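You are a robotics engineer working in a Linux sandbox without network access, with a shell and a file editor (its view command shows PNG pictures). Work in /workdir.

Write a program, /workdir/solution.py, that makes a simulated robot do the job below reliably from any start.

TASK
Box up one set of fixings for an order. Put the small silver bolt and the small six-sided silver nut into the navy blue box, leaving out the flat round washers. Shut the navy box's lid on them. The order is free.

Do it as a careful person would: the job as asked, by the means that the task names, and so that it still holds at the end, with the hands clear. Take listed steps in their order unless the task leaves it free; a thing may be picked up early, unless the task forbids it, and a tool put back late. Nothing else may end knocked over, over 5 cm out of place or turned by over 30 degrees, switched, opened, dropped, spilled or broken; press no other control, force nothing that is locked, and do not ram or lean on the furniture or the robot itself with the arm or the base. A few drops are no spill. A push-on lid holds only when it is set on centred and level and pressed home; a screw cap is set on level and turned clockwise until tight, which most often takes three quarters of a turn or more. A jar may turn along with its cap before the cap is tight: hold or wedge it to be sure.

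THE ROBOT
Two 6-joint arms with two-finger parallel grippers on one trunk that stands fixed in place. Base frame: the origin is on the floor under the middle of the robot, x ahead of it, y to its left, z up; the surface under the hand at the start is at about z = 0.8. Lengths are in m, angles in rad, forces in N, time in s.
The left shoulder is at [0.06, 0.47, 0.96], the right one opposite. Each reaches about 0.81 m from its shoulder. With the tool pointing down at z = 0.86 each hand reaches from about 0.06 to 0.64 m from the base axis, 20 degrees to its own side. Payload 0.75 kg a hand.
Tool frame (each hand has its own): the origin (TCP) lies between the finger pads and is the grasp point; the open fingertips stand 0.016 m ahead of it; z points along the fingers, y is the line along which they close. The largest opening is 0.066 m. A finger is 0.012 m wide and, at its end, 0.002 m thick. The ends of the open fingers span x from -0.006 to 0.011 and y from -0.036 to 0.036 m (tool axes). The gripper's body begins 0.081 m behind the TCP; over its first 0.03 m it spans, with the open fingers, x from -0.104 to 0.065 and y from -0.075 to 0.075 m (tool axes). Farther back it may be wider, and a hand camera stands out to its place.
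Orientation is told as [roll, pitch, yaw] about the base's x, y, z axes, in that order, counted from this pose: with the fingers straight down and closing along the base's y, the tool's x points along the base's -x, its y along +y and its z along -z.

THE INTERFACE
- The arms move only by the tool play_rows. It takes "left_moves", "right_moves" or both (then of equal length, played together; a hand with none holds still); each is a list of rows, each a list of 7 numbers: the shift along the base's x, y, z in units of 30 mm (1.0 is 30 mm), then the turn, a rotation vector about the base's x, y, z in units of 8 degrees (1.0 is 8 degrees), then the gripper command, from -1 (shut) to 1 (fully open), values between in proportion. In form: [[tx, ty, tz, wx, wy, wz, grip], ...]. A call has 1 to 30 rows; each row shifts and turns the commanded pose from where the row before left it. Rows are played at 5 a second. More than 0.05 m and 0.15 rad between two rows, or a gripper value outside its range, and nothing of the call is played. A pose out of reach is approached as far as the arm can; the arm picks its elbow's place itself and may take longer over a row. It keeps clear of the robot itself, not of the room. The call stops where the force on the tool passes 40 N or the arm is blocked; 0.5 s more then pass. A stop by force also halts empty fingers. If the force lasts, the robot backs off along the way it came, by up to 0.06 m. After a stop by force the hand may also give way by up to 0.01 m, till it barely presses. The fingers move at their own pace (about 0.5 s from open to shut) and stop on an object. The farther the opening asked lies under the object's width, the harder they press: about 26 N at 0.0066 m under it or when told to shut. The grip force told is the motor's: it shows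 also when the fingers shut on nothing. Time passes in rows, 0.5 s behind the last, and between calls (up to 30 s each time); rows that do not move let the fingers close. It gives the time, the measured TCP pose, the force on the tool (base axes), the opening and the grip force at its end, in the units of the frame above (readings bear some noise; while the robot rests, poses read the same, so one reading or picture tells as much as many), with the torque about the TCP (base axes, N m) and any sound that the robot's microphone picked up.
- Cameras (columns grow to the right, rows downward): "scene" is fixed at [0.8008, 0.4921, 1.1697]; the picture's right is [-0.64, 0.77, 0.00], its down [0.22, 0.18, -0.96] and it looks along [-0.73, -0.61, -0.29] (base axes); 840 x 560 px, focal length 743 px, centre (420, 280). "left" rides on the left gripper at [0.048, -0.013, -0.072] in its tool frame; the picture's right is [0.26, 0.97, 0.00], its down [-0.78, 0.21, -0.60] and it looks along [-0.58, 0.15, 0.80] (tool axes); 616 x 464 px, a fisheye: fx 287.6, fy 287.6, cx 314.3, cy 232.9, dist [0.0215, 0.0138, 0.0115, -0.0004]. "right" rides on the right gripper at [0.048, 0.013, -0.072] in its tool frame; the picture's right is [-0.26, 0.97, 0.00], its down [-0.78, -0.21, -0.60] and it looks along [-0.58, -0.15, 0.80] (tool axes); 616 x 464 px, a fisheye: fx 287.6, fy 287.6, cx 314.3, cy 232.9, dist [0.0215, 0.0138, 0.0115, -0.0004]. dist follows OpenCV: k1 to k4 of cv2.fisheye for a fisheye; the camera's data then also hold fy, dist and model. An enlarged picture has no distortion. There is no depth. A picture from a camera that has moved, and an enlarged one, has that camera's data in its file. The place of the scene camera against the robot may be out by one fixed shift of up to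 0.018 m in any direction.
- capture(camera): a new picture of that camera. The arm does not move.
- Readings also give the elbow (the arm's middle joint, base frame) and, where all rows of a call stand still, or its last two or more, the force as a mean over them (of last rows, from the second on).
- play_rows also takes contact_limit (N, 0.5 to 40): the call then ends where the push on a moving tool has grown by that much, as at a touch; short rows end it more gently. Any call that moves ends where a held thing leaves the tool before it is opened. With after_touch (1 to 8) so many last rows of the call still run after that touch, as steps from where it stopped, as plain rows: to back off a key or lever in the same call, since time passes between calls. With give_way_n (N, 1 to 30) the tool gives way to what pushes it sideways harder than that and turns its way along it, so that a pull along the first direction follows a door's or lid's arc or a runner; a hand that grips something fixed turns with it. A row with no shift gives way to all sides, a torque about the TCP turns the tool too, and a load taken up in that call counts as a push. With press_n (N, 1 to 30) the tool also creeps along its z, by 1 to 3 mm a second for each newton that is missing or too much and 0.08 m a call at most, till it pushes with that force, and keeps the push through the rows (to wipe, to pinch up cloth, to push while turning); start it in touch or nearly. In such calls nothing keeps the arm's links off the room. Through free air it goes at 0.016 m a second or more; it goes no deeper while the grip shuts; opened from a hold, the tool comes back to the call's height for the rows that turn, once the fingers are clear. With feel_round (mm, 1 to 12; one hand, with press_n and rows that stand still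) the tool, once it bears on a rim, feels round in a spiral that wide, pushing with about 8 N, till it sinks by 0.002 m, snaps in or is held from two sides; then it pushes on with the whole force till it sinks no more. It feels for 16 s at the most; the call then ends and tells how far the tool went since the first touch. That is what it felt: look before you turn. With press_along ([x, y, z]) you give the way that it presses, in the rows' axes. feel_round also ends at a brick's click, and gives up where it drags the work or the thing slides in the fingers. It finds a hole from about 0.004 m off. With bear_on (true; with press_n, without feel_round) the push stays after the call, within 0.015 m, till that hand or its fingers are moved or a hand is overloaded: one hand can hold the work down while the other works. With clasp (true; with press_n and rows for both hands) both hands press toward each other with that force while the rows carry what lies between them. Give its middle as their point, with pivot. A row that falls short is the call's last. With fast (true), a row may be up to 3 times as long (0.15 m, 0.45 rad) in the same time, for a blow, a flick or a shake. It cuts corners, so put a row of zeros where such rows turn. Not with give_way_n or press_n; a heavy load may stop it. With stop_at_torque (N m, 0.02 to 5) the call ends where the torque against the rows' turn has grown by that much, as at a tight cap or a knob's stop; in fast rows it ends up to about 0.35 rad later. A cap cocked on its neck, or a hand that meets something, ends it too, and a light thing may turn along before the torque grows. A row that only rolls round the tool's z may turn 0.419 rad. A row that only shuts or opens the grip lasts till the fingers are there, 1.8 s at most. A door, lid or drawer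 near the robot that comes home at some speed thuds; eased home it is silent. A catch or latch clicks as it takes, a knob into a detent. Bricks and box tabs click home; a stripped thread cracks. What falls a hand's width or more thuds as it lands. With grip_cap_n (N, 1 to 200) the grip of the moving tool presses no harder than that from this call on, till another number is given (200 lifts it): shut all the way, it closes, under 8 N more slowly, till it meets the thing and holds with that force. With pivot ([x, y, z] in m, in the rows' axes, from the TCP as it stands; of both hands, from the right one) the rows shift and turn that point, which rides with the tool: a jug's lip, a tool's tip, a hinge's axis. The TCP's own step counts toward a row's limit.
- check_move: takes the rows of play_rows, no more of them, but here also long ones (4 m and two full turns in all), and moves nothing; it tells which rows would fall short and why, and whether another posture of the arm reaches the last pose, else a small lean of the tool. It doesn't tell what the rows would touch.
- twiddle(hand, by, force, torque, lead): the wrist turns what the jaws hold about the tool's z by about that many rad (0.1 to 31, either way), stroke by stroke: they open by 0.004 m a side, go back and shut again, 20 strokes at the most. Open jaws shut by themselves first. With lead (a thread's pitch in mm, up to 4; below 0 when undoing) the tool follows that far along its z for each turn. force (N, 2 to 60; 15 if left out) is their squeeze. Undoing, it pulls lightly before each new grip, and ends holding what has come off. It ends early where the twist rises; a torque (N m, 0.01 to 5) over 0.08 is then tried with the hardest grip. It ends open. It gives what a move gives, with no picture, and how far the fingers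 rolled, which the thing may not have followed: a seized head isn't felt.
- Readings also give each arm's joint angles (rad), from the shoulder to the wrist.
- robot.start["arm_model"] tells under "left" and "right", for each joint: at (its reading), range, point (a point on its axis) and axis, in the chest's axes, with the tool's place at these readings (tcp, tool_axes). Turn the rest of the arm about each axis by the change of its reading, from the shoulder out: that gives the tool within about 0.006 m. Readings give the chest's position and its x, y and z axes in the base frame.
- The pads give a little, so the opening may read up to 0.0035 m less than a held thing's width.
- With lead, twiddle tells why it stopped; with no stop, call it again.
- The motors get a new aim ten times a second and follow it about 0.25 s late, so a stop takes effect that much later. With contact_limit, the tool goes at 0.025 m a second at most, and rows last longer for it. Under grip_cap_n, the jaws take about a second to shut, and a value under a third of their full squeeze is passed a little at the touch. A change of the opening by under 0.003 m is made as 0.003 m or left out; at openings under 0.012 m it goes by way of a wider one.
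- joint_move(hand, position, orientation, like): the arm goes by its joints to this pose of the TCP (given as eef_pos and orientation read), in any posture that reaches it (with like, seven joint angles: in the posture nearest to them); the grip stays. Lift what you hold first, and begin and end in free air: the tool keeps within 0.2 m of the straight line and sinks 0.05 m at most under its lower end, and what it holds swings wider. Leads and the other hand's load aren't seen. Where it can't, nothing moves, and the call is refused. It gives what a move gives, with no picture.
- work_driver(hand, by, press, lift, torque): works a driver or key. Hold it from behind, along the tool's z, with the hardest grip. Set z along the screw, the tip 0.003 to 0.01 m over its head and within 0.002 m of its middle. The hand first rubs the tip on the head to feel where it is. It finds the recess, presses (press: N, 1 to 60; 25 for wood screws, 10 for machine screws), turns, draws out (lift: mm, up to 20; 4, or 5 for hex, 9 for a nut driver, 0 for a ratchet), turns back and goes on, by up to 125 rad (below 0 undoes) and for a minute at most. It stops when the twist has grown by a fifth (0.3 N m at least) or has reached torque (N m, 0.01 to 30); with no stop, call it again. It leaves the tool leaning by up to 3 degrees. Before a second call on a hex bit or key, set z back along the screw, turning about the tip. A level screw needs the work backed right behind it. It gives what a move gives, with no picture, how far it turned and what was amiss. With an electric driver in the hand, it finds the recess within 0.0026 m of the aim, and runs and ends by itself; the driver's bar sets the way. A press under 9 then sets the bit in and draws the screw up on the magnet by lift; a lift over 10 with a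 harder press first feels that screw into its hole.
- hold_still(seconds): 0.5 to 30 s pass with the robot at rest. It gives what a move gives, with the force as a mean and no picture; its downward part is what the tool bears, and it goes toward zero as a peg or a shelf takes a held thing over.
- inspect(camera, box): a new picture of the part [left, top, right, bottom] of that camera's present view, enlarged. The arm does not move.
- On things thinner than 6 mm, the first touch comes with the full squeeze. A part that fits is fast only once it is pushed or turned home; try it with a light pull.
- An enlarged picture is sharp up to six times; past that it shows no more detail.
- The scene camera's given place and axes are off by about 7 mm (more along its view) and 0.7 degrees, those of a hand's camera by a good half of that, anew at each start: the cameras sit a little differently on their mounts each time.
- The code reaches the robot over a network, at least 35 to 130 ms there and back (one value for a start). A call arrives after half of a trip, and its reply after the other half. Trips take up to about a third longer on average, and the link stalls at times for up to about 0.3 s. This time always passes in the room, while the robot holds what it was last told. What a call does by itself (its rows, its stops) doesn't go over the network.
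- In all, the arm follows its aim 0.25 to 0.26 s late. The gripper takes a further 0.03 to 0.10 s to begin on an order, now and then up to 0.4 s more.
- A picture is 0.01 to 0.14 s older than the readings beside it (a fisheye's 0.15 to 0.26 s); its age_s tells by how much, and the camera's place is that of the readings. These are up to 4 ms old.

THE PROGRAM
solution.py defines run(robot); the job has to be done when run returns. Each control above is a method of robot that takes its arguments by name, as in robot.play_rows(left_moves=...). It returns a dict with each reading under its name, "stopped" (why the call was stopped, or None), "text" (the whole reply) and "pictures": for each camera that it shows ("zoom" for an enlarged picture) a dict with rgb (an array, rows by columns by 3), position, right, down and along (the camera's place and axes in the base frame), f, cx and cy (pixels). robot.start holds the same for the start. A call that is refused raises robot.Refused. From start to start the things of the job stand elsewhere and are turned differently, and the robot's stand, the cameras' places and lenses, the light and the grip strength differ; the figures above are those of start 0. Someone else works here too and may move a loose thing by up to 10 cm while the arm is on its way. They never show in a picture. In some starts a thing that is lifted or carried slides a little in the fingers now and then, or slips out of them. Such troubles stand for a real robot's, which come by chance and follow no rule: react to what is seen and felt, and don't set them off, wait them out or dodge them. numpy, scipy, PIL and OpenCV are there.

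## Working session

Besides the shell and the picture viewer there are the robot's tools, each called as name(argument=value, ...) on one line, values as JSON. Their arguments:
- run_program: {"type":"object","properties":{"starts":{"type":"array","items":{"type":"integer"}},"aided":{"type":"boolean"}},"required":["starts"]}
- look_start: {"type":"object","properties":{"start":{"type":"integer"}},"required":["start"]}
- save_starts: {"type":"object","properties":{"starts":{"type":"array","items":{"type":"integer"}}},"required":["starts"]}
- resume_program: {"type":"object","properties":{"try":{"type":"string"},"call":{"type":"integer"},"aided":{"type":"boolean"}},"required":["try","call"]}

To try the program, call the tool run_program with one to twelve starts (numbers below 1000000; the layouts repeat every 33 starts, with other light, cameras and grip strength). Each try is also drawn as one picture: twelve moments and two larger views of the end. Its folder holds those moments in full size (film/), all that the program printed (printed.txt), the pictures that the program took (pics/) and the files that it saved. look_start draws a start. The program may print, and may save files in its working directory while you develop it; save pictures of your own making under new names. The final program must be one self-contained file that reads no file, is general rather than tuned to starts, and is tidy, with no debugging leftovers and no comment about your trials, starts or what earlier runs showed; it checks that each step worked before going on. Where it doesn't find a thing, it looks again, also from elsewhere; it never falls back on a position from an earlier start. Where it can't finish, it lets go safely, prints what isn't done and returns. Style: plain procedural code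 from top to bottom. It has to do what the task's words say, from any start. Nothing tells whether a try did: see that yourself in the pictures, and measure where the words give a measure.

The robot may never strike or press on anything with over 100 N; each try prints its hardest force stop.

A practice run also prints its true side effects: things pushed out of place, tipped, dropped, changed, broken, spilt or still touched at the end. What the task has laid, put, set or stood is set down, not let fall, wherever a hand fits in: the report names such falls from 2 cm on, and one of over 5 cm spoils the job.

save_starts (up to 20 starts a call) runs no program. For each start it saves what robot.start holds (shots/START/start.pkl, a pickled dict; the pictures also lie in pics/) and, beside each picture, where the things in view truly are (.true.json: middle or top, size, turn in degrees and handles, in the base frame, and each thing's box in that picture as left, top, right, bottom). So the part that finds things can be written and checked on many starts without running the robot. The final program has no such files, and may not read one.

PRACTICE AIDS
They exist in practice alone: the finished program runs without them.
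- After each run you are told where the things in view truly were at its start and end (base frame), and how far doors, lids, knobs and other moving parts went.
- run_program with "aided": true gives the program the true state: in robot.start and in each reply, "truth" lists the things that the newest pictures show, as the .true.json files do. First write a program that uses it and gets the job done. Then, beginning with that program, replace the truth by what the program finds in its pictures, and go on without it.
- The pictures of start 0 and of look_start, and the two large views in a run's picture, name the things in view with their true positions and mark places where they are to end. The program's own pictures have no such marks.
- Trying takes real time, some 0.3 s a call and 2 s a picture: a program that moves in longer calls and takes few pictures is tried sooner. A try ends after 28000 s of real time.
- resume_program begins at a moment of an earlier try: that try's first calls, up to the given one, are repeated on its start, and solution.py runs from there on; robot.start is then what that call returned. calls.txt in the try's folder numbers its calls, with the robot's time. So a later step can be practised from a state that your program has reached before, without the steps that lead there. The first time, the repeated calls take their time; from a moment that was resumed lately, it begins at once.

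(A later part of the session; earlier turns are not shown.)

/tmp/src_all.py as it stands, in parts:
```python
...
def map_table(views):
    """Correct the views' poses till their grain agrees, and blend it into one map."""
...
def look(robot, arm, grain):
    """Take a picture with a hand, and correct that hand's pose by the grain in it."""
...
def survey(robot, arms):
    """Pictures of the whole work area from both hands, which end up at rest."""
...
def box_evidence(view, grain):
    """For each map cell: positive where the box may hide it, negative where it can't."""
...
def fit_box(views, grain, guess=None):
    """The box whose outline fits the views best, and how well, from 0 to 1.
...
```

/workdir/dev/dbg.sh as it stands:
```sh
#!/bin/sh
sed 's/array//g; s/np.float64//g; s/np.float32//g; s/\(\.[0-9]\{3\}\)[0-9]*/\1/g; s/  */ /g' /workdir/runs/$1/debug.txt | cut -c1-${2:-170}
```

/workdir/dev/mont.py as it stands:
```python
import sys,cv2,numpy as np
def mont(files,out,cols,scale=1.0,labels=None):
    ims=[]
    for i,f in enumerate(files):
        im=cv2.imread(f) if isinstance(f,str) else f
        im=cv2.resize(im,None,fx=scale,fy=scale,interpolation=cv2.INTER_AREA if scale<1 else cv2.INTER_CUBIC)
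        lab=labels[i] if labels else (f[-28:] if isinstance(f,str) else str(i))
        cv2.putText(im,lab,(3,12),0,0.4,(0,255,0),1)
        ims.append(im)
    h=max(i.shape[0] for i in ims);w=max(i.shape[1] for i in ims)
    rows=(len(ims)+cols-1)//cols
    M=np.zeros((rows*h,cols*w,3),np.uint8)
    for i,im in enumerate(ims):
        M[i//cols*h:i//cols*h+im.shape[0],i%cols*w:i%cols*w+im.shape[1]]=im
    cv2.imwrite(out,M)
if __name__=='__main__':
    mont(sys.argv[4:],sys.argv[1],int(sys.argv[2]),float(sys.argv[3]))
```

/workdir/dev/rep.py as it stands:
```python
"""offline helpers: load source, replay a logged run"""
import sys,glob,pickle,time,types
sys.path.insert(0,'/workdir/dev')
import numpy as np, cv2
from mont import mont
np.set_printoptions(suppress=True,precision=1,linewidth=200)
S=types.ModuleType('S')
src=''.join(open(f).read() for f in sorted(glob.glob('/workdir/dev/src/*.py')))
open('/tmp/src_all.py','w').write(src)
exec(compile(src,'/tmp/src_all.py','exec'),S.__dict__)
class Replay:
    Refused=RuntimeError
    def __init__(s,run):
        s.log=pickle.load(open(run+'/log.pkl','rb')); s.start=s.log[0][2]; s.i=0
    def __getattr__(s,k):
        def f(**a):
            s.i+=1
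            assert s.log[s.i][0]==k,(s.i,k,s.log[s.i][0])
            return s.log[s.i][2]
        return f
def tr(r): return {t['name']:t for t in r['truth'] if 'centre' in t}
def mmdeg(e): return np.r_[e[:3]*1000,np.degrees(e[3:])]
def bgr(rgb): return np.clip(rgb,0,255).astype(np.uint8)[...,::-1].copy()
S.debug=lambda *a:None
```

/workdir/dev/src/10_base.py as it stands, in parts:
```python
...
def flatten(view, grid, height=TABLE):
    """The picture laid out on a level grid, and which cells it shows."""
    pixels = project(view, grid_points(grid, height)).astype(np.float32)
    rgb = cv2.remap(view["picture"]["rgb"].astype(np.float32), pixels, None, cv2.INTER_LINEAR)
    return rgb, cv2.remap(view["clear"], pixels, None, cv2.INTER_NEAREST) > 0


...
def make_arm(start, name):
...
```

run_program(starts=[0,2,3,4,6,7], aided=true)

```text
start 0: the program ran to its end; ended at 323 s after 202 calls; force stops 0; side effects: none; picture: runs/009_start0/film.png
truly, at the start (base frame, m): bolt middle [0.4, 0.14, 0.804], turned -90.0 degrees; navy box top [0.372, -0.074, 0.803], turned 59.0 degrees; nut middle [0.223, 0.201, 0.802], turned 18.0 degrees; navy box lid middle [0.319, -0.041, 0.882], turned to 110.0 degrees (shut 0.0, open 150.0); navy box middle [0.372, -0.074, 0.818], turned 59.0 degrees; cardboard offcut middle [0.525, -0.3, 0.801], turned -80.0 degrees; cardboard offcut middle [0.586, -0.302, 0.801], turned 15.0 degrees; small zip bag middle [0.642, -0.083, 0.81], its own corners [[0.617, -0.132, 0.81], [0.676, -0.126, 0.811], [0.667, -0.036, 0.81], [0.608, -0.042, 0.809]], 100% lying open; small zip bag middle [0.642, -0.076, 0.807], its own corners [[0.615, -0.124, 0.807], [0.675, -0.12, 0.808], [0.669, -0.031, 0.808], [0.609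, -0.035, 0.807]], 100% lying open; small zip bag middle [0.642, -0.069, 0.805], its own corners [[0.609, -0.114, 0.805], [0.669, -0.118, 0.806], [0.675, -0.028, 0.805], [0.615, -0.024, 0.805]], 100% lying open; small zip bag middle [0.642, -0.063, 0.804], its own corners [[0.616, -0.112, 0.803], [0.676, -0.107, 0.803], [0.668, -0.017, 0.804], [0.609, -0.022, 0.804]], 100% lying open; uppermost zip bag middle [0.655, -0.069, 0.814], its own corners [[0.629, -0.118, 0.816], [0.689, -0.113, 0.816], [0.681, -0.023, 0.812], [0.621, -0.029, 0.812]], 100% lying open; small zip bag middle [0.655, -0.082, 0.804], its own corners [[0.63, -0.132, 0.803], [0.69, -0.125, 0.804], [0.68, -0.036, 0.804], [0.62, -0.043, 0.804]], 100% lying open; small zip bag middle [0.655, -0.05, 0.811], its own corners [[0.626, -0.097, 0.812], [0.686, -0.095, 0.813], [0.684, -0.005, 0.809], [0.624, -0.007, 0.809]], 100% lying open; small zip bag middle [0.655, -0.043, 0.808], its own corners [[0.623, -0.088, 0.808], [0.683, -0.091, 0.808], [0.687, -0.001, 0.807], [0.627, 0.002, 0.807]], 100% lying open; small zip bag middle [0.668, -0.063, 0.809], its own corners [[0.64, -0.11, 0.809], [0.699, -0.108, 0.809], [0.697, -0.018, 0.809], [0.637, -0.02, 0.809]], 100% lying open
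truly, at the end (base frame, m): bolt middle [0.352, -0.104, 0.809], turned 60.0 degrees; navy box top [0.37, -0.077, 0.803], turned 58.0 degrees; nut middle [0.392, -0.065, 0.806], turned -3.0 degrees; navy box lid middle [0.371, -0.078, 0.837], turned to -0.0 degrees (shut 0.0, open 150.0); parcel scale tare button middle [0.519, -0.475, 0.819], slid to -0.0 (shut 0.0, open 0.002); cardboard offcut middle [0.525, -0.3, 0.801], turned -80.0 degrees; packing slip middle [0.535, -0.595, 0.8], turned -87.0 degrees; parcel scale middle [0.605, -0.42, 0.809], turned -90.0 degrees; box front wall middle [0.619, 0.334, 0.829], turned to 90.0 degrees (shut 90.0, open 0.0); cardboard offcut middle [0.586, -0.302, 0.801], turned 15.0 degrees; washer middle [0.593, 0.297, 0.801], turned -90.0 degrees; box inner wall middle [0.626, 0.334, 0.83], turned to 180.0 degrees (shut 180.0, open 0.0); box long tuck flap B middle [0.62, 0.267, 0.83], turned to 90.0 degrees (shut 90.0, open 0.0); navy box middle [0.37, -0.077, 0.818], turned 58.0 degrees; marker pen middle [0.615, -0.595, 0.809], turned -82.0 degrees
truly, parts that move: navy box lid turns from 0 (shut) to 150 (open) degrees: 110 at the start, -0 to 110 on the way, -0 at the end; box long tuck flap B turns from 90 (shut) to 0 (open) degrees: 90 at the start, 90 to 90 on the way, 90 at the end; box side wall B turns from 90 (shut) to 0 (open) degrees: 88 at the start, 88 to 88 on the way, 88 at the end; box front wall turns from 90 (shut) to 0 (open) degrees: 90 at the start, 90 to 90 on the way, 90 at the end; box inner wall turns from 180 (shut) to 0 (open) degrees: 180 at the start, 180 to 180 on the way, 180 at the end; second blank lid flap A turns from 90 (shut) to 0 (open) degrees: 0 at the start, 0 to 0 on the way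, 0 at the end; third blank lid flap A turns from 90 (shut) to 0 (open) degrees: 0 at the start, 0 to 0 on the way, 0 at the end; top blank lid flap A turns from 90 (shut) to 0 (open) degrees: 3 at the start, 3 to 3 on the way, 3 at the end
The bolt and the nut are in the box, and its lid is shut.

start 2: the program ran to its end; ended at 231 s after 148 calls; force stops 0; side effects: none; picture: runs/009_start2/film.png
truly, at the start (base frame, m): bolt middle [0.4, 0.09, 0.804], turned -90.0 degrees; navy box top [0.375, -0.135, 0.803], turned 152.0 degrees; nut middle [0.293, -0.013, 0.802], turned -161.0 degrees; navy box lid middle [0.346, -0.19, 0.882], turned to 110.0 degrees (shut 0.0, open 150.0); navy box middle [0.375, -0.135, 0.818], turned 152.0 degrees; cardboard offcut middle [0.525, -0.35, 0.801], turned -80.0 degrees; cardboard offcut middle [0.586, -0.352, 0.801], turned 15.0 degrees; parcel scale tare button middle [0.519, -0.525, 0.819], slid to -0.0 (shut 0.0, open 0.002); parcel scale middle [0.605, -0.47, 0.809], turned -90.0 degrees
truly, at the end (base frame, m): bolt middle [0.381, -0.133, 0.809], turned 10.0 degrees; navy box top [0.369, -0.131, 0.803], turned 152.0 degrees; nut middle [0.346, -0.122, 0.806], turned 164.0 degrees; navy box lid middle [0.37, -0.13, 0.837], turned to -0.0 degrees (shut 0.0, open 150.0); parcel scale tare button middle [0.519, -0.525, 0.819], slid to -0.0 (shut 0.0, open 0.002); cardboard offcut middle [0.525, -0.35, 0.801], turned -80.0 degrees; navy box middle [0.369, -0.131, 0.818], turned 152.0 degrees; cardboard offcut middle [0.586, -0.352, 0.801], turned 15.0 degrees; parcel scale middle [0.605, -0.47, 0.809], turned -90.0 degrees; box front wall middle [0.619, 0.284, 0.829], turned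 to 90.0 degrees (shut 90.0, open 0.0); packing slip middle [0.535, -0.645, 0.8], turned -87.0 degrees; box inner wall middle [0.626, 0.284, 0.83], turned to 180.0 degrees (shut 180.0, open 0.0); washer middle [0.593, 0.247, 0.801], turned -90.0 degrees; box long tuck flap B middle [0.62, 0.217, 0.83], turned to 90.0 degrees (shut 90.0, open 0.0); box side wall A middle [0.674, 0.395, 0.826], turned to 89.0 degrees (shut 90.0, open 0.0)
truly, parts that move: navy box lid turns from 0 (shut) to 150 (open) degrees: 110 at the start, -0 to 110 on the way, -0 at the end; parcel scale tare button slides from 0 (shut) to 2 (open) mm: -0 at the start, -0 to -0 on the way, -0 at the end; box long tuck flap B turns from 90 (shut) to 0 (open) degrees: 90 at the start, 90 to 90 on the way, 90 at the end; box side wall B turns from 90 (shut) to 0 (open) degrees: 88 at the start, 88 to 88 on the way, 88 at the end; box front wall turns from 90 (shut) to 0 (open) degrees: 90 at the start, 90 to 90 on the way, 90 at the end; box inner wall turns from 180 (shut) to 0 (open) degrees: 180 at the start, 180 to 180 on the way, 180 at the end; box lid flap B turns from 90 (shut) to 0 (open) degrees: 47 at the start, 47 to 47 on the way, 47 at the end; second blank lid flap A turns from 90 (shut) to 0 (open) degrees: 0 at the start, 0 to 0 on the way, 0 at the end
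The bolt and the nut are in the box, and its lid is shut.

start 3: the program ran to its end; ended at 233 s after 150 calls; force stops 0; side effects: none; picture: runs/009_start3/film.png
truly, at the start (base frame, m): bolt middle [0.4, 0.09, 0.804], turned -90.0 degrees; navy box top [0.407, -0.061, 0.803], turned -110.0 degrees; nut middle [0.296, 0.049, 0.802], turned -97.0 degrees; navy box lid middle [0.466, -0.082, 0.882], turned to 110.0 degrees (shut 0.0, open 150.0); navy box middle [0.407, -0.061, 0.818], turned -110.0 degrees; cardboard offcut middle [0.525, -0.35, 0.801], turned -80.0 degrees; washer middle [0.593, 0.247, 0.801], turned -90.0 degrees; small zip bag middle [0.642, -0.133, 0.81], its own corners [[0.617, -0.182, 0.81], [0.676, -0.176, 0.811], [0.667, -0.086, 0.81], [0.608, -0.092, 0.809]], 100% lying open; box front wall middle [0.619, 0.284, 0.829], turned to 90.0 degrees (shut 90.0, open 0.0); small zip bag middle [0.642, -0.126, 0.807], its own corners [[0.615, -0.174, 0.807], [0.675, -0.17, 0.808], [0.669, -0.081, 0.808], [0.609, -0.085, 0.807]], 100% lying open; small zip bag middle [0.642, -0.119, 0.805], its own corners [[0.609, -0.164, 0.805], [0.669, -0.168, 0.806], [0.675, -0.078, 0.805], [0.615, -0.074, 0.805]], 100% lying open; small zip bag middle [0.642, -0.113, 0.804], its own corners [[0.616, -0.162, 0.803], [0.676, -0.157, 0.803], [0.668, -0.067, 0.804], [0.609, -0.072, 0.804]], 100% lying open; box side wall B middle [0.663, 0.168, 0.826], turned to 88.0 degrees (shut 90.0, open 0.0); box inner wall middle [0.626, 0.284, 0.83], turned to 180.0 degrees (shut 180.0, open 0.0); small zip bag middle [0.642, -0.106, 0.802], its own corners [[0.612, -0.153, 0.802], [0.672, -0.153, 0.802], [0.672, -0.063, 0.803], [0.612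, -0.063, 0.803]], 100% lying open; uppermost zip bag middle [0.655, -0.119, 0.814], its own corners [[0.629, -0.168, 0.816], [0.689, -0.163, 0.816], [0.681, -0.073, 0.812], [0.621, -0.079, 0.812]], 100% lying open
truly, at the end (base frame, m): bolt middle [0.409, -0.09, 0.809], turned -127.0 degrees; navy box top [0.406, -0.062, 0.803], turned -109.0 degrees; nut middle [0.423, -0.042, 0.806], turned -172.0 degrees; navy box lid middle [0.404, -0.061, 0.837], turned to -0.0 degrees (shut 0.0, open 150.0); parcel scale tare button middle [0.519, -0.525, 0.819], slid to -0.0 (shut 0.0, open 0.002); cardboard offcut middle [0.525, -0.35, 0.801], turned -80.0 degrees; cardboard offcut middle [0.586, -0.352, 0.801], turned 15.0 degrees; parcel scale middle [0.605, -0.47, 0.809], turned -90.0 degrees; box front wall middle [0.619, 0.284, 0.829], turned to 90.0 degrees (shut 90.0, open 0.0); box inner wall middle [0.626, 0.284, 0.83], turned to 180.0 degrees (shut 180.0, open 0.0); washer middle [0.593, 0.247, 0.801], turned -90.0 degrees; packing slip middle [0.535, -0.645, 0.8], turned -87.0 degrees; navy box middle [0.406, -0.062, 0.818], turned -109.0 degrees; box long tuck flap B middle [0.62, 0.217, 0.83], turned to 90.0 degrees (shut 90.0, open 0.0); box side wall A middle [0.674, 0.395, 0.826], turned to 89.0 degrees (shut 90.0, open 0.0)
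truly, parts that move: navy box lid turns from 0 (shut) to 150 (open) degrees: 110 at the start, -0 to 110 on the way, -0 at the end; box front wall turns from 90 (shut) to 0 (open) degrees: 90 at the start, 90 to 90 on the way, 90 at the end; box side wall B turns from 90 (shut) to 0 (open) degrees: 88 at the start, 88 to 88 on the way, 88 at the end; box inner wall turns from 180 (shut) to 0 (open) degrees: 180 at the start, 180 to 180 on the way, 180 at the end; second blank lid flap A turns from 90 (shut) to 0 (open) degrees: 0 at the start, 0 to 0 on the way, 0 at the end; third blank lid flap A turns from 90 (shut) to 0 (open) degrees: 0 at the start, 0 to 0 on the way, 0 at the end; box long tuck flap B turns from 90 (shut) to 0 (open) degrees: 90 at the start, 90 to 90 on the way, 90 at the end; parcel scale tare button slides from 0 (shut) to 2 (open) mm: -0 at the start, -0 to -0 on the way, -0 at the end
The bolt and the nut are in the box, and its lid is shut.

start 4: the program ran to its end; ended at 202 s after 134 calls; force stops 0; side effects: none; picture: runs/009_start4/film.png
truly, at the start (base frame, m): bolt middle [0.45, 0.14, 0.804], turned -90.0 degrees; navy box top [0.385, -0.117, 0.803], turned 122.0 degrees; nut middle [0.281, -0.007, 0.802], turned 142.0 degrees; navy box lid middle [0.332, -0.15, 0.882], turned to 110.0 degrees (shut 0.0, open 150.0); navy box middle [0.385, -0.117, 0.818], turned 122.0 degrees; box long tuck flap B middle [0.67, 0.267, 0.83], turned to 90.0 degrees (shut 90.0, open 0.0); washer middle [0.643, 0.297, 0.801], turned -90.0 degrees; cardboard offcut middle [0.575, -0.3, 0.801], turned -80.0 degrees; box side wall B middle [0.713, 0.218, 0.826], turned to 88.0 degrees (shut 90.0, open 0.0);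 box front wall middle [0.669, 0.334, 0.829], turned to 90.0 degrees (shut 90.0, open 0.0)
truly, at the end (base frame, m): bolt middle [0.371, -0.125, 0.809], turned -64.0 degrees; navy box top [0.38, -0.122, 0.803], turned 122.0 degrees; nut middle [0.397, -0.14, 0.806], turned 89.0 degrees; navy box lid middle [0.382, -0.121, 0.837], turned to -0.0 degrees (shut 0.0, open 150.0); second blank lid flap A middle [0.598, 0.539, 0.963], turned to 0.0 degrees (shut 90.0, open 0.0); top blank lid flap A middle [0.599, 0.543, 0.967], turned to 3.0 degrees (shut 90.0, open 0.0); third blank lid flap A middle [0.599, 0.538, 0.959], turned to 0.0 degrees (shut 90.0, open 0.0); second blank lid tab middle [0.534, 0.667, 0.963], turned to -0.0 degrees (shut 90.0, open 0.0); top blank lid tab middle [0.535, 0.671, 0.967], turned to 2.0 degrees (shut 90.0, open 0.0); parcel scale tare button middle [0.569, -0.475, 0.819], slid to -0.0 (shut 0.0, open 0.002); navy box middle [0.38, -0.122, 0.818], turned 122.0 degrees; cardboard offcut middle [0.575, -0.3, 0.801], turned -80.0 degrees; second blank lid middle [0.592, 0.668, 0.963], turned to 0.1 degrees (shut 90.0, open 0.0); top blank lid middle [0.593, 0.673, 0.966], turned to -0.2 degrees (shut 90.0, open 0.0); second blank short tuck flap A middle [0.673, 0.534, 0.963], turned to -0.0 degrees (shut 90.0, open 0.0); top blank short tuck flap A middle [0.675, 0.539, 0.967], turned to 2.5 degrees (shut 90.0, open 0.0)
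truly, parts that move: navy box lid turns from 0 (shut) to 150 (open) degrees: 110 at the start, -0 to 110 on the way, -0 at the end; box long tuck flap B turns from 90 (shut) to 0 (open) degrees: 90 at the start, 90 to 90 on the way, 90 at the end; box side wall B turns from 90 (shut) to 0 (open) degrees: 88 at the start, 88 to 88 on the way, 88 at the end; box front wall turns from 90 (shut) to 0 (open) degrees: 90 at the start, 90 to 90 on the way, 90 at the end; parcel scale tare button slides from 0 (shut) to 2 (open) mm: -0 at the start, -0 to -0 on the way, -0 at the end; box inner wall turns from 180 (shut) to 0 (open) degrees: 180 at the start, 180 to 180 on the way, 180 at the end; second blank lid flap A turns from 90 (shut) to 0 (open) degrees: 0 at the start, 0 to 0 on the way, 0 at the end; third blank lid flap A turns from 90 (shut) to 0 (open) degrees: 0 at the start, 0 to 0 on the way, 0 at the end
The bolt and the nut are in the box, and its lid is shut.

start 6: the program ran to its end; ended at 294 s after 175 calls; force stops 0; side effects: none; picture: runs/009_start6/film.png
truly, at the start (base frame, m): bolt middle [0.4, 0.09, 0.804], turned -90.0 degrees; navy box top [0.3, -0.01, 0.803], turned -18.0 degrees; nut middle [0.47, 0.061, 0.802], turned 170.0 degrees; navy box lid middle [0.32, 0.049, 0.882], turned to 110.0 degrees (shut 0.0, open 150.0); navy box middle [0.3, -0.01, 0.818], turned -18.0 degrees; washer middle [0.593, 0.247, 0.801], turned -90.0 degrees; box front wall middle [0.619, 0.284, 0.829], turned to 90.0 degrees (shut 90.0, open 0.0); box inner wall middle [0.626, 0.283, 0.83], turned to 180.0 degrees (shut 180.0, open 0.0); box side wall B middle [0.663, 0.168, 0.826], turned to 88.0 degrees (shut 90.0,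 open 0.0); second blank lid flap A middle [0.548, 0.489, 0.963], turned to 0.0 degrees (shut 90.0, open 0.0); third blank lid flap A middle [0.549, 0.488, 0.959], turned to 0.0 degrees (shut 90.0, open 0.0); top blank lid flap A middle [0.549, 0.493, 0.967], turned to 3.0 degrees (shut 90.0, open 0.0); cardboard offcut middle [0.525, -0.35, 0.801], turned -80.0 degrees
truly, at the end (base frame, m): bolt middle [0.283, 0.021, 0.809], turned -17.0 degrees; navy box top [0.298, -0.008, 0.803], turned -18.0 degrees; nut middle [0.318, -0.012, 0.806], turned 173.0 degrees; navy box lid middle [0.298, -0.01, 0.837], turned to -0.0 degrees (shut 0.0, open 150.0); parcel scale tare button middle [0.519, -0.525, 0.819], slid to -0.0 (shut 0.0, open 0.002); cardboard offcut middle [0.525, -0.35, 0.801], turned -80.0 degrees; cardboard offcut middle [0.585, -0.352, 0.801], turned 15.0 degrees; parcel scale middle [0.605, -0.47, 0.809], turned -90.0 degrees; box front wall middle [0.619, 0.284, 0.829], turned to 90.0 degrees (shut 90.0, open 0.0); box inner wall middle [0.626, 0.283, 0.83], turned to 180.0 degrees (shut 180.0, open 0.0); packing slip middle [0.535, -0.645, 0.8], turned -87.0 degrees; washer middle [0.593, 0.247, 0.801], turned -90.0 degrees; box long tuck flap B middle [0.62, 0.217, 0.83], turned to 90.0 degrees (shut 90.0, open 0.0); box side wall A middle [0.674, 0.395, 0.826], turned to 89.0 degrees (shut 90.0, open 0.0)
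truly, parts that move: navy box lid turns from 0 (shut) to 150 (open) degrees: 110 at the start, -0 to 110 on the way, -0 at the end; box front wall turns from 90 (shut) to 0 (open) degrees: 90 at the start, 90 to 90 on the way, 90 at the end; box inner wall turns from 180 (shut) to 0 (open) degrees: 180 at the start, 180 to 180 on the way, 180 at the end; box side wall B turns from 90 (shut) to 0 (open) degrees: 88 at the start, 88 to 88 on the way, 88 at the end; second blank lid flap A turns from 90 (shut) to 0 (open) degrees: 0 at the start, 0 to 0 on the way, 0 at the end; third blank lid flap A turns from 90 (shut) to 0 (open) degrees: 0 at the start, 0 to 0 on the way, 0 at the end; top blank lid flap A turns from 90 (shut) to 0 (open) degrees: 3 at the start, 3 to 3 on the way, 3 at the end; box lid flap B turns from 90 (shut) to 0 (open) degrees: 47 at the start, 47 to 47 on the way, 47 at the end
The bolt and the nut are in the box, and its lid is shut.

start 7: the program crashed; ended at 815 s after 458 calls; force stops 0; side effects: none; picture: runs/009_start7/film.png
truly, at the start (base frame, m): bolt middle [0.4, 0.09, 0.804], turned -90.0 degrees; navy box top [0.29, -0.101, 0.803], turned 47.0 degrees; nut middle [0.305, 0.044, 0.802], turned 70.0 degrees; navy box lid middle [0.244, -0.059, 0.882], turned to 110.0 degrees (shut 0.0, open 150.0); navy box middle [0.29, -0.101, 0.818], turned 47.0 degrees; box long tuck flap B middle [0.62, 0.217, 0.83], turned to 90.0 degrees (shut 90.0, open 0.0); washer middle [0.593, 0.247, 0.801], turned -90.0 degrees; box side wall B middle [0.663, 0.168, 0.826], turned to 88.0 degrees (shut 90.0, open 0.0); cardboard offcut middle [0.525, -0.35, 0.801], turned -80.0 degrees; small zip bag middle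 [0.642, -0.106, 0.802], its own corners [[0.612, -0.153, 0.802], [0.672, -0.153, 0.802], [0.672, -0.063, 0.803], [0.612, -0.063, 0.803]], 100% lying open; small zip bag middle [0.655, -0.087, 0.806], its own corners [[0.625, -0.133, 0.806], [0.684, -0.133, 0.806], [0.685, -0.044, 0.804], [0.626, -0.043, 0.805]], 100% lying open; small zip bag middle [0.655, -0.093, 0.808], its own corners [[0.623, -0.138, 0.808], [0.683, -0.141, 0.808], [0.687, -0.051, 0.807], [0.627, -0.048, 0.807]], 100% lying open; small zip bag middle [0.642, -0.113, 0.804], its own corners [[0.616, -0.162, 0.803], [0.675, -0.157, 0.803], [0.668, -0.067, 0.804], [0.609, -0.072, 0.804]], 100% lying open; small zip bag middle [0.655, -0.1, 0.811], its own corners [[0.626, -0.147, 0.812], [0.686, -0.145, 0.813], [0.684, -0.056, 0.809], [0.624, -0.057, 0.809]], 100% lying open; box front wall middle [0.619, 0.284, 0.829], turned to 90.0 degrees (shut 90.0, open 0.0); small zip bag middle [0.642, -0.119, 0.805], its own corners [[0.609, -0.164, 0.805], [0.669, -0.168, 0.806], [0.675, -0.078, 0.805], [0.615, -0.074, 0.805]], 100% lying open
truly, at the end (base frame, m): bolt middle [0.4, 0.09, 0.804], turned -90.0 degrees; navy box top [0.29, -0.101, 0.803], turned 47.0 degrees; nut middle [0.271, -0.121, 0.806], turned 102.0 degrees; navy box lid middle [0.244, -0.059, 0.882], turned to 110.0 degrees (shut 0.0, open 150.0); navy box middle [0.29, -0.101, 0.818], turned 47.0 degrees; second blank lid flap A middle [0.548, 0.489, 0.963], turned to 0.0 degrees (shut 90.0, open 0.0); top blank lid flap A middle [0.549, 0.493, 0.967], turned to 3.0 degrees (shut 90.0, open 0.0); third blank lid flap A middle [0.549, 0.488, 0.959], turned to 0.0 degrees (shut 90.0, open 0.0); top blank lid middle [0.543,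 0.623, 0.966], turned to -0.2 degrees (shut 90.0, open 0.0); second blank short tuck flap A middle [0.623, 0.484, 0.963], turned to -0.0 degrees (shut 90.0, open 0.0); top blank short tuck flap A middle [0.625, 0.489, 0.967], turned to 2.5 degrees (shut 90.0, open 0.0); small zip bag middle [0.642, -0.133, 0.81], its own corners [[0.617, -0.182, 0.81], [0.676, -0.176, 0.811], [0.667, -0.086, 0.81], [0.608, -0.092, 0.809]], 100% lying open; small zip bag middle [0.642, -0.126, 0.807], its own corners [[0.615, -0.175, 0.807], [0.675, -0.17, 0.808], [0.669, -0.081, 0.808], [0.609, -0.085, 0.807]], 100% lying open; third blank short tuck flap A middle [0.625, 0.484, 0.959], turned to 0.0 degrees (shut 90.0, open 0.0); small zip bag middle [0.642, -0.119, 0.805], its own corners [[0.609, -0.164, 0.805], [0.669, -0.168, 0.806], [0.675, -0.078, 0.805], [0.615, -0.074, 0.805]], 100% lying open; uppermost zip bag middle [0.655, -0.119, 0.814], its own corners [[0.629, -0.168, 0.816], [0.689, -0.163, 0.816], [0.681, -0.074, 0.812], [0.621, -0.079, 0.812]], 100% lying open
truly, parts that move: navy box lid turns from 0 (shut) to 150 (open) degrees: 110 at the start, 110 to 110 on the way, 110 at the end; box long tuck flap B turns from 90 (shut) to 0 (open) degrees: 90 at the start, 90 to 90 on the way, 90 at the end; box side wall B turns from 90 (shut) to 0 (open) degrees: 88 at the start, 88 to 88 on the way, 88 at the end; box front wall turns from 90 (shut) to 0 (open) degrees: 90 at the start, 90 to 90 on the way, 90 at the end; parcel scale tare button slides from 0 (shut) to 2 (open) mm: -0 at the start, -0 to -0 on the way, -0 at the end; box inner wall turns from 180 (shut) to 0 (open) degrees: 180 at the start, 180 to 180 on the way, 180 at the end; box lid flap B turns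 from 90 (shut) to 0 (open) degrees: 47 at the start, 47 to 47 on the way, 47 at the end; second blank short tuck flap A turns from 90 (shut) to 0 (open) degrees: -0 at the start, -0 to -0 on the way, -0 at the end
Traceback (most recent call last):
  File "solution.py", line 1134, in run
    _run(W())
    ~~~~^^^^^
  File "solution.py", line 1110, in run
    pack_parts(robot, scene)
    ~~~~~~~~~~^^^^^^^^^^^^^^
  File "solution.py", line 1089, in pack_parts
    raise RuntimeError("too many attempts have failed")
RuntimeError: too many attempts have failed
```

```bash
cd /workdir; dev/dbg.sh 009_start7 200 | head -50
```

```text
16 box [ 0.290 -0.100 0.815 1.91 ] 0.919
16 leads [([0.306, 0.044, 0.804 ]), ([0.403, 0.090, 0.804 ]), ([ 0.519, -0.319, 0.804 ]), ([0.592, 0.243, 0.804 ])]
19 box check [ 0. -0.5] [0. 0.573] 0.5 0.926
20 parts []
24 box check [ 0. -2.] [2.148 0. ] 4.0 0.795
24 spots [0.306 0.044 0.804 ] [([0.306, 0.044, 0.804 ]), ([0.403, 0.090, 0.804 ]), ([0.590, 0.245, 0.804 ]), ([ 0.519, -0.317, 0.804 ])]
25 parts [('nut', 60, ([0.307, 0.044, 0.8 ]), (2.27), 0.96)]
25 right {'pose': ([ 0.307, 0.044, 0.800, -0.060, -0.062, 0.800]), 'opening': 0.026, 'slant': False, 'cost': (2.816)} True
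28 box check [-0.5 1.5] [0.429 0. ] 1.6 0.491
33 parts [('nut', 60, ([0.308, 0.046, 0.8 ]), (2.23), 0.92)]
33 hand off [-0.336 -1.1 43.034]
38 parts [('nut', 60, ([0.308, 0.045, 0.8 ]), (2.41), 0.9)]
38 hand off [-0.278 0.027 7.356]
51 down [ 0.326 -3.749 3.284]
52 opening 0.008
54 drop {'pose': ([ 0.273, -0.118, 0.813, 0.120, 0.069, 1.778]), 'opening': 0.019, 'slant': False, 'cost': (0.128)}
57 box check [ 1. -0.5] [0.859 0. ] 1.5 0.908
65 set down [ 0.066 -0.449 -0.334] 0.008
71 box check [ 0. -0.5] [-0.429 1.145] 0.9 0.900
72 parts [('nut', 60, ([ 0.272, -0.120, 0.804 ]), (2.82), 0.96)]
76 box check [ 0. -0.5] [1.718 0. ] 2.8 0.864
76 spots [0.403 0.090 0.804 ] [([0.403, 0.09 , 0.804 ]), ([0.591, 0.245, 0.804 ]), ([ 0.270, -0.125, 0.804 ]), ([ 0.199, -0.091 , 0.804 ]), ([ 0.199, -0.171, 0.804 ])]
77 parts [('bolt', 180, ([0.398, 0.090, 0.8 ]), (3.15), 0.9)]
77 right {'pose': ([ 0.400, 0.090, 0.802, 0.178 , -0.388, 0.236]), 'opening': 0.026, 'slant': False, 'cost': (2.231)} True
80 box check [0. 0.] [0. 0.] 0.0 -0.610
94 box afresh [ 0.29 -0.099 0.813 1.91 ] 0.905
97 box check [ 0.5 -1.5] [0. 0.573] 1.5 0.918
98 parts [('nut', 60, ([ 0.272, -0.120, 0.804 ]), (2.82), 0.96)]
102 box check [ 0. -1.] [0. 0.573] 1.0 0.846
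102 spots [0.398 0.090 0.8 ] [([0.403, 0.090, 0.804 ]), ([0.591, 0.245, 0.804 ]), ([ 0.270, -0.125, 0.804 ]), ([ 0.199, -0.094 , 0.804 ])]
103 parts [('bolt', 180, ([0.398, 0.090, 0.8 ]), (3.15), 0.9)]
103 right {'pose': ([ 0.400, 0.090, 0.802, 0.178 , -0.388, 0.236]), 'opening': 0.026, 'slant': False, 'cost': (2.231)} True
106 box check [0. 0.] [0. 0.] 0.0 -0.589
120 box afresh [ 0.29 -0.1 0.815 1.91 ] 0.895
123 box check [ 0. -0.5] [-0.429 0.573 ] 0.7 0.893
124 parts [('nut', 60, ([ 0.272, -0.120, 0.804 ]), (2.82), 0.96)]
128 box check [-0.5 0. ] [0. 0.] 0.5 0.843
128 spots [0.398 0.090 0.8 ] [([0.403, 0.09 , 0.804 ]), ([0.591, 0.245, 0.804 ]), ([ 0.270, -0.125, 0.804 ]), ([ 0.199, -0.090, 0.804 ]), ([ 0.198, -0.173, 0.804 ])]
129 parts [('bolt', 180, ([0.398, 0.090, 0.8 ]), (3.15), 0.91)]
129 right {'pose': ([ 0.400, 0.090, 0.802, 0.178 , -0.388, 0.236]), 'opening': 0.026, 'slant': False, 'cost': (2.231)} True
132 box check [0. 0.] [0. 0.] 0.0 -0.681
146 box afresh [ 0.29 -0.099 0.815 1.91 ] 0.892
149 box check [ 0.5 -0.5] [0. 0.] 0.7 0.922
150 parts [('nut', 60, ([ 0.272, -0.120, 0.804 ]), (2.82), 0.96)]
154 box check [0.5 0. ] [0. 0.] 0.5 0.846
154 spots [0.398 0.090 0.8 ] [([0.403, 0.090, 0.804 ]), ([0.591, 0.245, 0.804 ]), ([ 0.270, -0.125, 0.804 ]), ([ 0.199, -0.091, 0.804 ]), ([ 0.198, -0.172, 0.804 ])]
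155 parts [('bolt', 180, ([0.398, 0.090, 0.8 ]), (3.16), 0.9)]
155 right {'pose': ([ 0.400, 0.090, 0.802, 0.183, -0.386, 0.249]), 'opening': 0.026, 'slant': False, 'cost': (2.217)} True
158 box check [0. 0.] [0. 0.] 0.0 -0.545
172 box afresh [ 0.29 -0.1 0.815 1.91 ] 0.904
```

```bash
cd /workdir; dev/dbg.sh 009_start0 150 | grep -v spots
```

```text
16 box [ 0.370 -0.071 1.010 1.9 ] 0.849
16 leads [([0.226 , 0.201, 0.804 ]), ([0.402, 0.139, 0.804 ]), ([ 0.513, -0.268, 0.804 ]), ([ 0.517, -0.322, 0.804 ]), ([0.589, 0.291, 0.804 ])]
19 box check [0. 0.5] [0. 0.] 0.5 0.916
20 parts []
24 box check [-4. 0.5] [0. 0.] 4.0 0.814
25 parts [('nut', 60, ([0.226, 0.200, 0.8 ]), (2.4), 0.9)]
25 left {'pose': ([ 0.226, 0.200, 0.8 , 0. , -0. , 0.306]), 'opening': 0.026, 'slant': False, 'cost': (0.171)} True
27 box check [ 0.5 -3. ] [0.859 1.145] 3.4 0.754
34 parts [('nut', 60, ([0.226, 0.201, 0.8 ]), (2.42), 0.89)]
34 hand off [-0.357 0.597 33.338]
38 parts [('nut', 60, ([0.226, 0.201, 0.8 ]), (2.62), 0.87)]
38 hand off [-0.892 0.706 11.782]
45 down [0.834 1.202 0.182]
46 opening 0.009
48 drop {'pose': ([ 0.397, -0.058, 0.810, -0.279, 0. , -0.047]), 'opening': 0.019, 'slant': False, 'cost': (2.956)}
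52 box check [0. 2.] [0. 0.573] 2.1 0.927
68 set down [-1.877 -0.962 -0.443 ] 0.009
75 box check [0. 0.] [0. 0.] 0.0 0.914
76 parts [('nut', 60, ([ 0.393, -0.059, 0.804 ]), (2.03), 0.87)]
80 box check [ 0.5 -4. ] [0. 1.718] 3.9 0.472
81 parts [('bolt', 180, ([0.397, 0.139, 0.8 ]), (3.15), 0.87)]
81 left {'pose': ([ 0.397, 0.139, 0.8 , 0. , -0. , 0.008]), 'opening': 0.026, 'slant': False, 'cost': (0.049)} False
83 box check [-4. -4.] [0. 0.] 5.7 0.852
88 parts [('bolt', 180, ([0.396, 0.139, 0.8 ]), (3.12), 0.83)]
88 hand off [ 0.777 -0.573 40.911]
92 parts [('bolt', 180, ([0.396, 0.139, 0.8 ]), (3.1), 0.59)]
92 hand off [-0.855 0.960 10.242]
100 down [ 0.594 -0.742 -0.35 ]
101 opening 0.004
103 drop {'pose': ([ 0.24 , 0.07 , 0.803, 0. , 0. , -1.671]), 'opening': 0.019, 'slant': False, 'cost': (0.197)}
106 box check [0. 0.] [0. 0.] 0.0 0.0
117 set down [-0.187 1.080 0.159] 0.004
124 box check [0. 0.5] [0. 0.] 0.5 0.912
125 parts [('nut', 60, ([ 0.393, -0.059, 0.804 ]), (2.09), 0.87)]
129 box check [-1. 1.] [0.859 0. ] 1.7 0.666
130 parts [('bolt', 180, ([0.240, 0.071, 0.8 ]), (1.47), 0.88)]
130 right {'pose': ([ 0.240, 0.072, 0.800, 0.139 , -0.013, 1.472]), 'opening': 0.026, 'slant': False, 'cost': (0.101)} True
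133 box check [ 0. -0.5] [0.429 0. ] 0.9 0.714
138 parts [('bolt', 180, ([0.239, 0.072, 0.8 ]), (1.5), 0.86)]
138 hand off [ 0.255 -1.463 38.271]
142 parts [('bolt', 180, ([0.239, 0.073, 0.8 ]), (1.47), 0.92)]
142 hand off [-1.495 -1.659 10.097]
147 down [-0.510 0.504 2.409]
148 opening 0.004
150 drop {'pose': ([ 0.364 , -0.096, 0.811, 0.069, 0.120, -0.443]), 'opening': 0.019, 'slant': False, 'cost': (0.258)}
154 box check [ 0. -1.5] [0. 0.] 1.5 0.897
164 set down [-0.115 -0.222 -2.290] 0.004
170 box check [0. 0.5] [0. 0.] 0.5 0.910
171 parts [('bolt', 180, ([ 0.357, -0.099, 0.804 ]), (6.03), 0.75), ('nut', 60, ([ 0.393, -0.059, 0.804 ]), (2.21), 0.85)]
173 box check [2.5 0. ] [0.859 0.573 ] 2.4 0.622
185 lid down [ 2.620 2.274 -0.455]
201 box afresh [ 0.371 -0.078 4.149 0. ] 0.922
```

```bash
cd /workdir; cat > dev/calls.py <<'E'
import sys; sys.path.insert(0,'/workdir/dev')
from rep import *
np.set_printoptions(suppress=True,precision=1,linewidth=220)
log=pickle.load(open('/workdir/runs/'+sys.argv[1]+'/log.pkl','rb'))
for i,(k,a,r) in enumerate(log):
    if int(sys.argv[2])<=i<=int(sys.argv[3]):
        if k=='play_rows':
            n=list(a)[0]; h=n.split('_')[0]; rows=np.array(a[n])
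            print(i,h[0],f"t={r['t']:.0f} n={len(rows)} d={rows[:,:3].sum(0)*30} w={rows[:,3:6].sum(0)*8} ->",np.array(r[h+'_eef_pos'])*1000,'F',np.array(r[h+'_wrist_force']),'o',r[h+'_opening'],r['stopped'] or '',*[l for l in r['text'].split('\n') if 'heard' in l])
        else:
            T=tr(r) if 'truth' in r else {}
            print(i,k,{n:(T[n]['centre'],T[n].get('yaw')) for n in ('bolt','nut','navy box') if n in T} if k=='capture' else '')
E
python3 dev/calls.py 009_start7 33 54
cat > /tmp/a.py <<'E'
import sys; sys.path.insert(0,'/workdir/dev')
from rep import *
R=Replay('runs/009_start7'); arms=[S.make_arm(R.start,n) for n in S.SIDE]
views=S.survey(R,arms); grain=S.map_table(views); box,fit=S.fit_box(views,grain)
a=arms[1]; a['opening']=0.045; R.i=79; v=S.look(R,a,grain)
ev,navy=S.box_evidence(v,grain); rgb,sh=S.flatten(v,S.MAP)
im=bgr(rgb*sh[...,None]); im2=im.copy(); im2[navy]=(0,255,0)
cv2.imwrite('/tmp/o.png',np.vstack([im,im2])[:,100:1000])
E
python3 /tmp/a.py
```

```text
33 inspect 
34 r t=65 n=4 d=[  0.4   1.3 -28. ] w=[-0.6  0.2 -0.1] -> [310.1  42.8 832.6] F [1.5 5.8 4.6] o 0.0259 
35 r t=66 n=2 d=[-0.2 -0.4 -6.8] w=[-0.5  0.2 -0.2] -> [309.2  40.9 822.4] F [-11.8 -23.6   1.2] o 0.0259 
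36 r t=67 n=2 d=[0.7 1.5 3.4] w=[ 0.4 -0.2  0.1] -> [310.5  42.7 824.1] F [3.8 7.9 3.1] o 0.0259 
37 capture {'bolt': ([0.4, 0.09, 0.804], -90.0), 'nut': ([0.305, 0.044, 0.802], 70.0), 'navy box': ([0.29, -0.101, 0.818], 47.0)}
38 inspect 
39 r t=69 n=3 d=[ 0.1 -0.2 -3.7] w=[ 0.5 -0.2 -0. ] -> [310.7  42.8 819.5] F [ 7.3 15.7  5.2] o 0.0259 
40 r t=70 n=2 d=[ 0.1 -0.2 -2. ] w=[ 0.4 -0.2 -0. ] -> [310.7  42.6 819.3] F [ 9.8 22.8  8. ] o 0.0259 
41 r t=71 n=2 d=[ 0.1 -0.  -2. ] w=[-0.1 -0.  -0. ] -> [310.6  42.7 819.3] F [-2.4 -4.4  7.3] o 0.0257 
42 r t=72 n=2 d=[ 0.2 -0.1 -2. ] w=[-0.1  0.  -0. ] -> [310.6  42.7 819.2] F [ 8.6 18.8 10.3] o 0.0257 
43 r t=73 n=2 d=[ 0.2 -0.1 -2. ] w=[-0.2  0.  -0. ] -> [310.7  42.7 819.3] F [-13.5 -26.9   4.9] o 0.0259 
44 r t=74 n=2 d=[ 0.1 -0.1 -2. ] w=[-0.1  0.  -0.1] -> [310.9  43.3 819.2] F [ 6.1 15.1 13.9] o 0.0254 
45 r t=75 n=2 d=[-0.  -0.5 -2. ] w=[-0.1  0.  -0.1] -> [310.8  43.4 819.2] F [ 5.6 14.1 16.1] o 0.0254 
46 r t=76 n=2 d=[ 0.  -0.5 -2. ] w=[-0.1  0.  -0.1] -> [310.9  43.3 819.2] F [ -8.9 -19.2  12. ] o 0.0254 
47 r t=77 n=2 d=[-0.  -0.5 -2. ] w=[-0.2  0.  -0.1] -> [310.9  43.3 819.2] F [ 6.6 14.2 18.2] o 0.0254 
48 r t=78 n=2 d=[-0.  -0.5 -2. ] w=[-0.2  0.  -0.1] -> [310.8  43.3 819.2] F [-10.3 -22.6  14.5] o 0.0254 
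49 r t=79 n=2 d=[ 0.  -0.5 -2. ] w=[-0.1  0.2 -0.1] -> [310.8  43.3 819.2] F [ 2.6  8.1 18.3] o 0.0254 
50 r t=80 n=2 d=[ 0.  -0.5 -2. ] w=[-0.1  0.1 -0.1] -> [310.8  43.4 819.2] F [ 3.4  9.4 21.1] o 0.0254 
51 r t=82 n=4 d=[ 0.   0.  21.7] w=[0. 0. 0.] -> [311.3  39.  819.4] F [-12.  -23.9  -0.1] o 0.0259 
52 r t=84 n=4 d=[0. 0. 0.] w=[0. 0. 0.] -> [311.3  39.4 821.3] F [-12.4 -25.3  -0.7] o 0.0089 
53 r t=85 n=5 d=[-2.9 -2.9 28.2] w=[ 0.2  0.3 -0. ] -> [307.3  32.8 826.1] F [-1.9 -2.6 -7.2] o 0.0089 
54 r t=86 n=3 d=[-0.1 -0.2 26.2] w=[ 0.5 -0.3  0. ] -> [307.   33.6 851.3] F [-0.6 -1.2 -8.4] o 0.0089 
```

View /tmp/o.png

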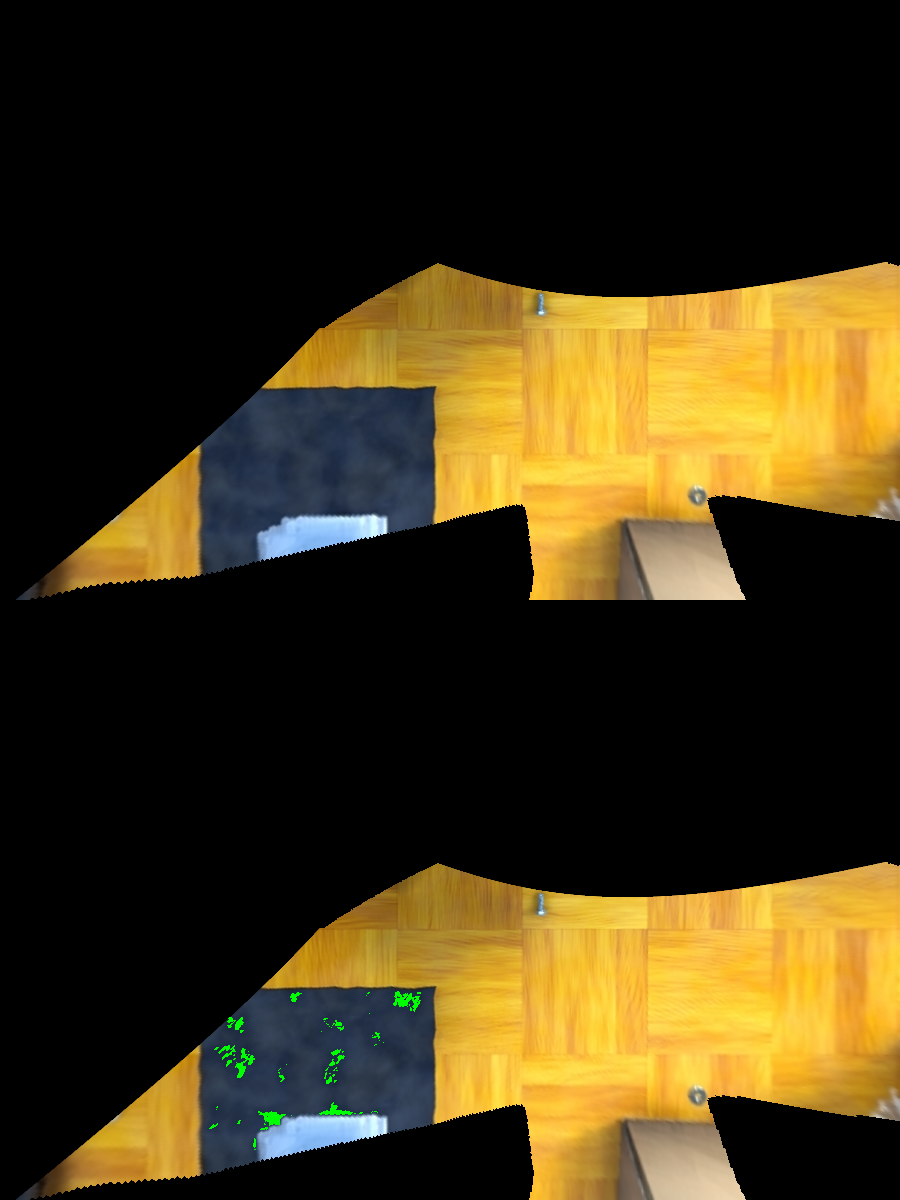

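save_starts(starts=[33,34,35,36,37,38,39,40,41,42,43,44,45,46,47,48,49,50,51,52])

```text
shots/33: start.pkl, pics/000_scene.true.json, pics/000_right.true.json, pics/000_left.true.json
shots/34: start.pkl, pics/000_scene.true.json, pics/000_right.true.json, pics/000_left.true.json
shots/35: start.pkl, pics/000_scene.true.json, pics/000_right.true.json, pics/000_left.true.json
shots/36: start.pkl, pics/000_scene.true.json, pics/000_right.true.json, pics/000_left.true.json
shots/37: start.pkl, pics/000_scene.true.json, pics/000_right.true.json, pics/000_left.true.json
shots/38: start.pkl, pics/000_scene.true.json, pics/000_right.true.json, pics/000_left.true.json
shots/39: start.pkl, pics/000_scene.true.json, pics/000_right.true.json, pics/000_left.true.json
shots/40: start.pkl, pics/000_scene.true.json, pics/000_right.true.json, pics/000_left.true.json
shots/41: start.pkl, pics/000_scene.true.json, pics/000_right.true.json, pics/000_left.true.json
shots/42: start.pkl, pics/000_scene.true.json, pics/000_right.true.json, pics/000_left.true.json
shots/43: start.pkl, pics/000_scene.true.json, pics/000_right.true.json, pics/000_left.true.json
shots/44: start.pkl, pics/000_scene.true.json, pics/000_right.true.json, pics/000_left.true.json
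shots/45: start.pkl, pics/000_scene.true.json, pics/000_right.true.json, pics/000_left.true.json
shots/46: start.pkl, pics/000_scene.true.json, pics/000_right.true.json, pics/000_left.true.json
shots/47: start.pkl, pics/000_scene.true.json, pics/000_right.true.json, pics/000_left.true.json
shots/48: start.pkl, pics/000_scene.true.json, pics/000_right.true.json, pics/000_left.true.json
shots/49: start.pkl, pics/000_scene.true.json, pics/000_right.true.json, pics/000_left.true.json
shots/50: start.pkl, pics/000_scene.true.json, pics/000_right.true.json, pics/000_left.true.json
shots/51: start.pkl, pics/000_scene.true.json, pics/000_right.true.json, pics/000_left.true.json
shots/52: start.pkl, pics/000_scene.true.json, pics/000_right.true.json, pics/000_left.true.json
```

save_starts(starts=[66,67,68,69,70,71,72,73,74,75,76,77,78,79,80,81,82,83,84,85])

```text
shots/66: start.pkl, pics/000_scene.true.json, pics/000_right.true.json, pics/000_left.true.json
shots/67: start.pkl, pics/000_scene.true.json, pics/000_right.true.json, pics/000_left.true.json
shots/68: start.pkl, pics/000_scene.true.json, pics/000_right.true.json, pics/000_left.true.json
shots/69: start.pkl, pics/000_scene.true.json, pics/000_right.true.json, pics/000_left.true.json
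shots/70: start.pkl, pics/000_scene.true.json, pics/000_right.true.json, pics/000_left.true.json
shots/71: start.pkl, pics/000_scene.true.json, pics/000_right.true.json, pics/000_left.true.json
shots/72: start.pkl, pics/000_scene.true.json, pics/000_right.true.json, pics/000_left.true.json
shots/73: start.pkl, pics/000_scene.true.json, pics/000_right.true.json, pics/000_left.true.json
shots/74: start.pkl, pics/000_scene.true.json, pics/000_right.true.json, pics/000_left.true.json
shots/75: start.pkl, pics/000_scene.true.json, pics/000_right.true.json, pics/000_left.true.json
shots/76: start.pkl, pics/000_scene.true.json, pics/000_right.true.json, pics/000_left.true.json
shots/77: start.pkl, pics/000_scene.true.json, pics/000_right.true.json, pics/000_left.true.json
shots/78: start.pkl, pics/000_scene.true.json, pics/000_right.true.json, pics/000_left.true.json
shots/79: start.pkl, pics/000_scene.true.json, pics/000_right.true.json, pics/000_left.true.json
shots/80: start.pkl, pics/000_scene.true.json, pics/000_right.true.json, pics/000_left.true.json
shots/81: start.pkl, pics/000_scene.true.json, pics/000_right.true.json, pics/000_left.true.json
shots/82: start.pkl, pics/000_scene.true.json, pics/000_right.true.json, pics/000_left.true.json
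shots/83: start.pkl, pics/000_scene.true.json, pics/000_right.true.json, pics/000_left.true.json
shots/84: start.pkl, pics/000_scene.true.json, pics/000_right.true.json, pics/000_left.true.json
shots/85: start.pkl, pics/000_scene.true.json, pics/000_right.true.json, pics/000_left.true.json
```

```bash
cd /workdir; cat dev/lib.py | head -30; ls shots | tr '\n' ' '
```

```text
import numpy as np, cv2, pickle, json
from scipy.spatial.transform import Rotation as Rot
from scipy.optimize import least_squares
def camR(p): return np.stack([p['right'],p['down'],p['along']],1)
def orth(R):
    u,_,v=np.linalg.svd(R); return u@v
def proj(p,X):
    X=np.asarray(X,float)
    if p.get('model')=='fisheye':
        r=np.hypot(X[...,0],X[...,1]); t=np.arctan2(r,X[...,2]); k=p['dist']
        td=t*(1+k[0]*t**2+k[1]*t**4+k[2]*t**6+k[3]*t**8); s=td/np.maximum(r,1e-9)
    else: s=1/np.maximum(X[...,2],1e-6)
    return np.stack([p['cx']+p['f']*X[...,0]*s,p['cy']+p.get('fy',p['f'])*X[...,1]*s],-1)
def rays(p,uv):
    uv=np.asarray(uv,float)
    x=(uv[...,0]-p['cx'])/p['f']; y=(uv[...,1]-p['cy'])/p.get('fy',p['f'])
    if p.get('model')=='fisheye':
        td=np.maximum(np.hypot(x,y),1e-9); t=np.linspace(0,1.6,1000);k=p['dist']
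        t=np.interp(td,t*(1+k[0]*t**2+k[1]*t**4+k[2]*t**6+k[3]*t**8),t)
        return np.stack([x/td*np.sin(t),y/td*np.sin(t),np.cos(t)],-1)
    v=np.stack([x,y,np.ones_like(x)],-1); return v/np.linalg.norm(v,axis=-1,keepdims=True)
def hit(p,R,C,uv,z=0.8):
    d=rays(p,uv)@R.T; return C+d*((z-C[2])/d[...,2])[...,None]
def ortho(p,R,C,x0,x1,y0,y1,res,z=0.8,img=None):
    X,Y=np.meshgrid(np.arange(x0,x1,res),np.arange(y0,y1,res),indexing='ij')
    P=np.stack([X,Y,np.full_like(X,z)],-1)
    uv=proj(p,(P-C)@R).astype(np.float32)
    return cv2.remap(p['rgb'] if img is None else img,uv[...,0],uv[...,1],cv2.INTER_LINEAR),uv,P
def truth(s):
    T={}
0 1 10 11 12 13 14 15 16 17 18 19 2 3 33 34 35 36 37 38 39 4 40 41 42 43 44 45 46 47 48 49 5 50 51 52 6 66 67 68 69 7 70 71 72 73 74 75 76 77 78 79 8 80 81 82 83 84 85 9 
```

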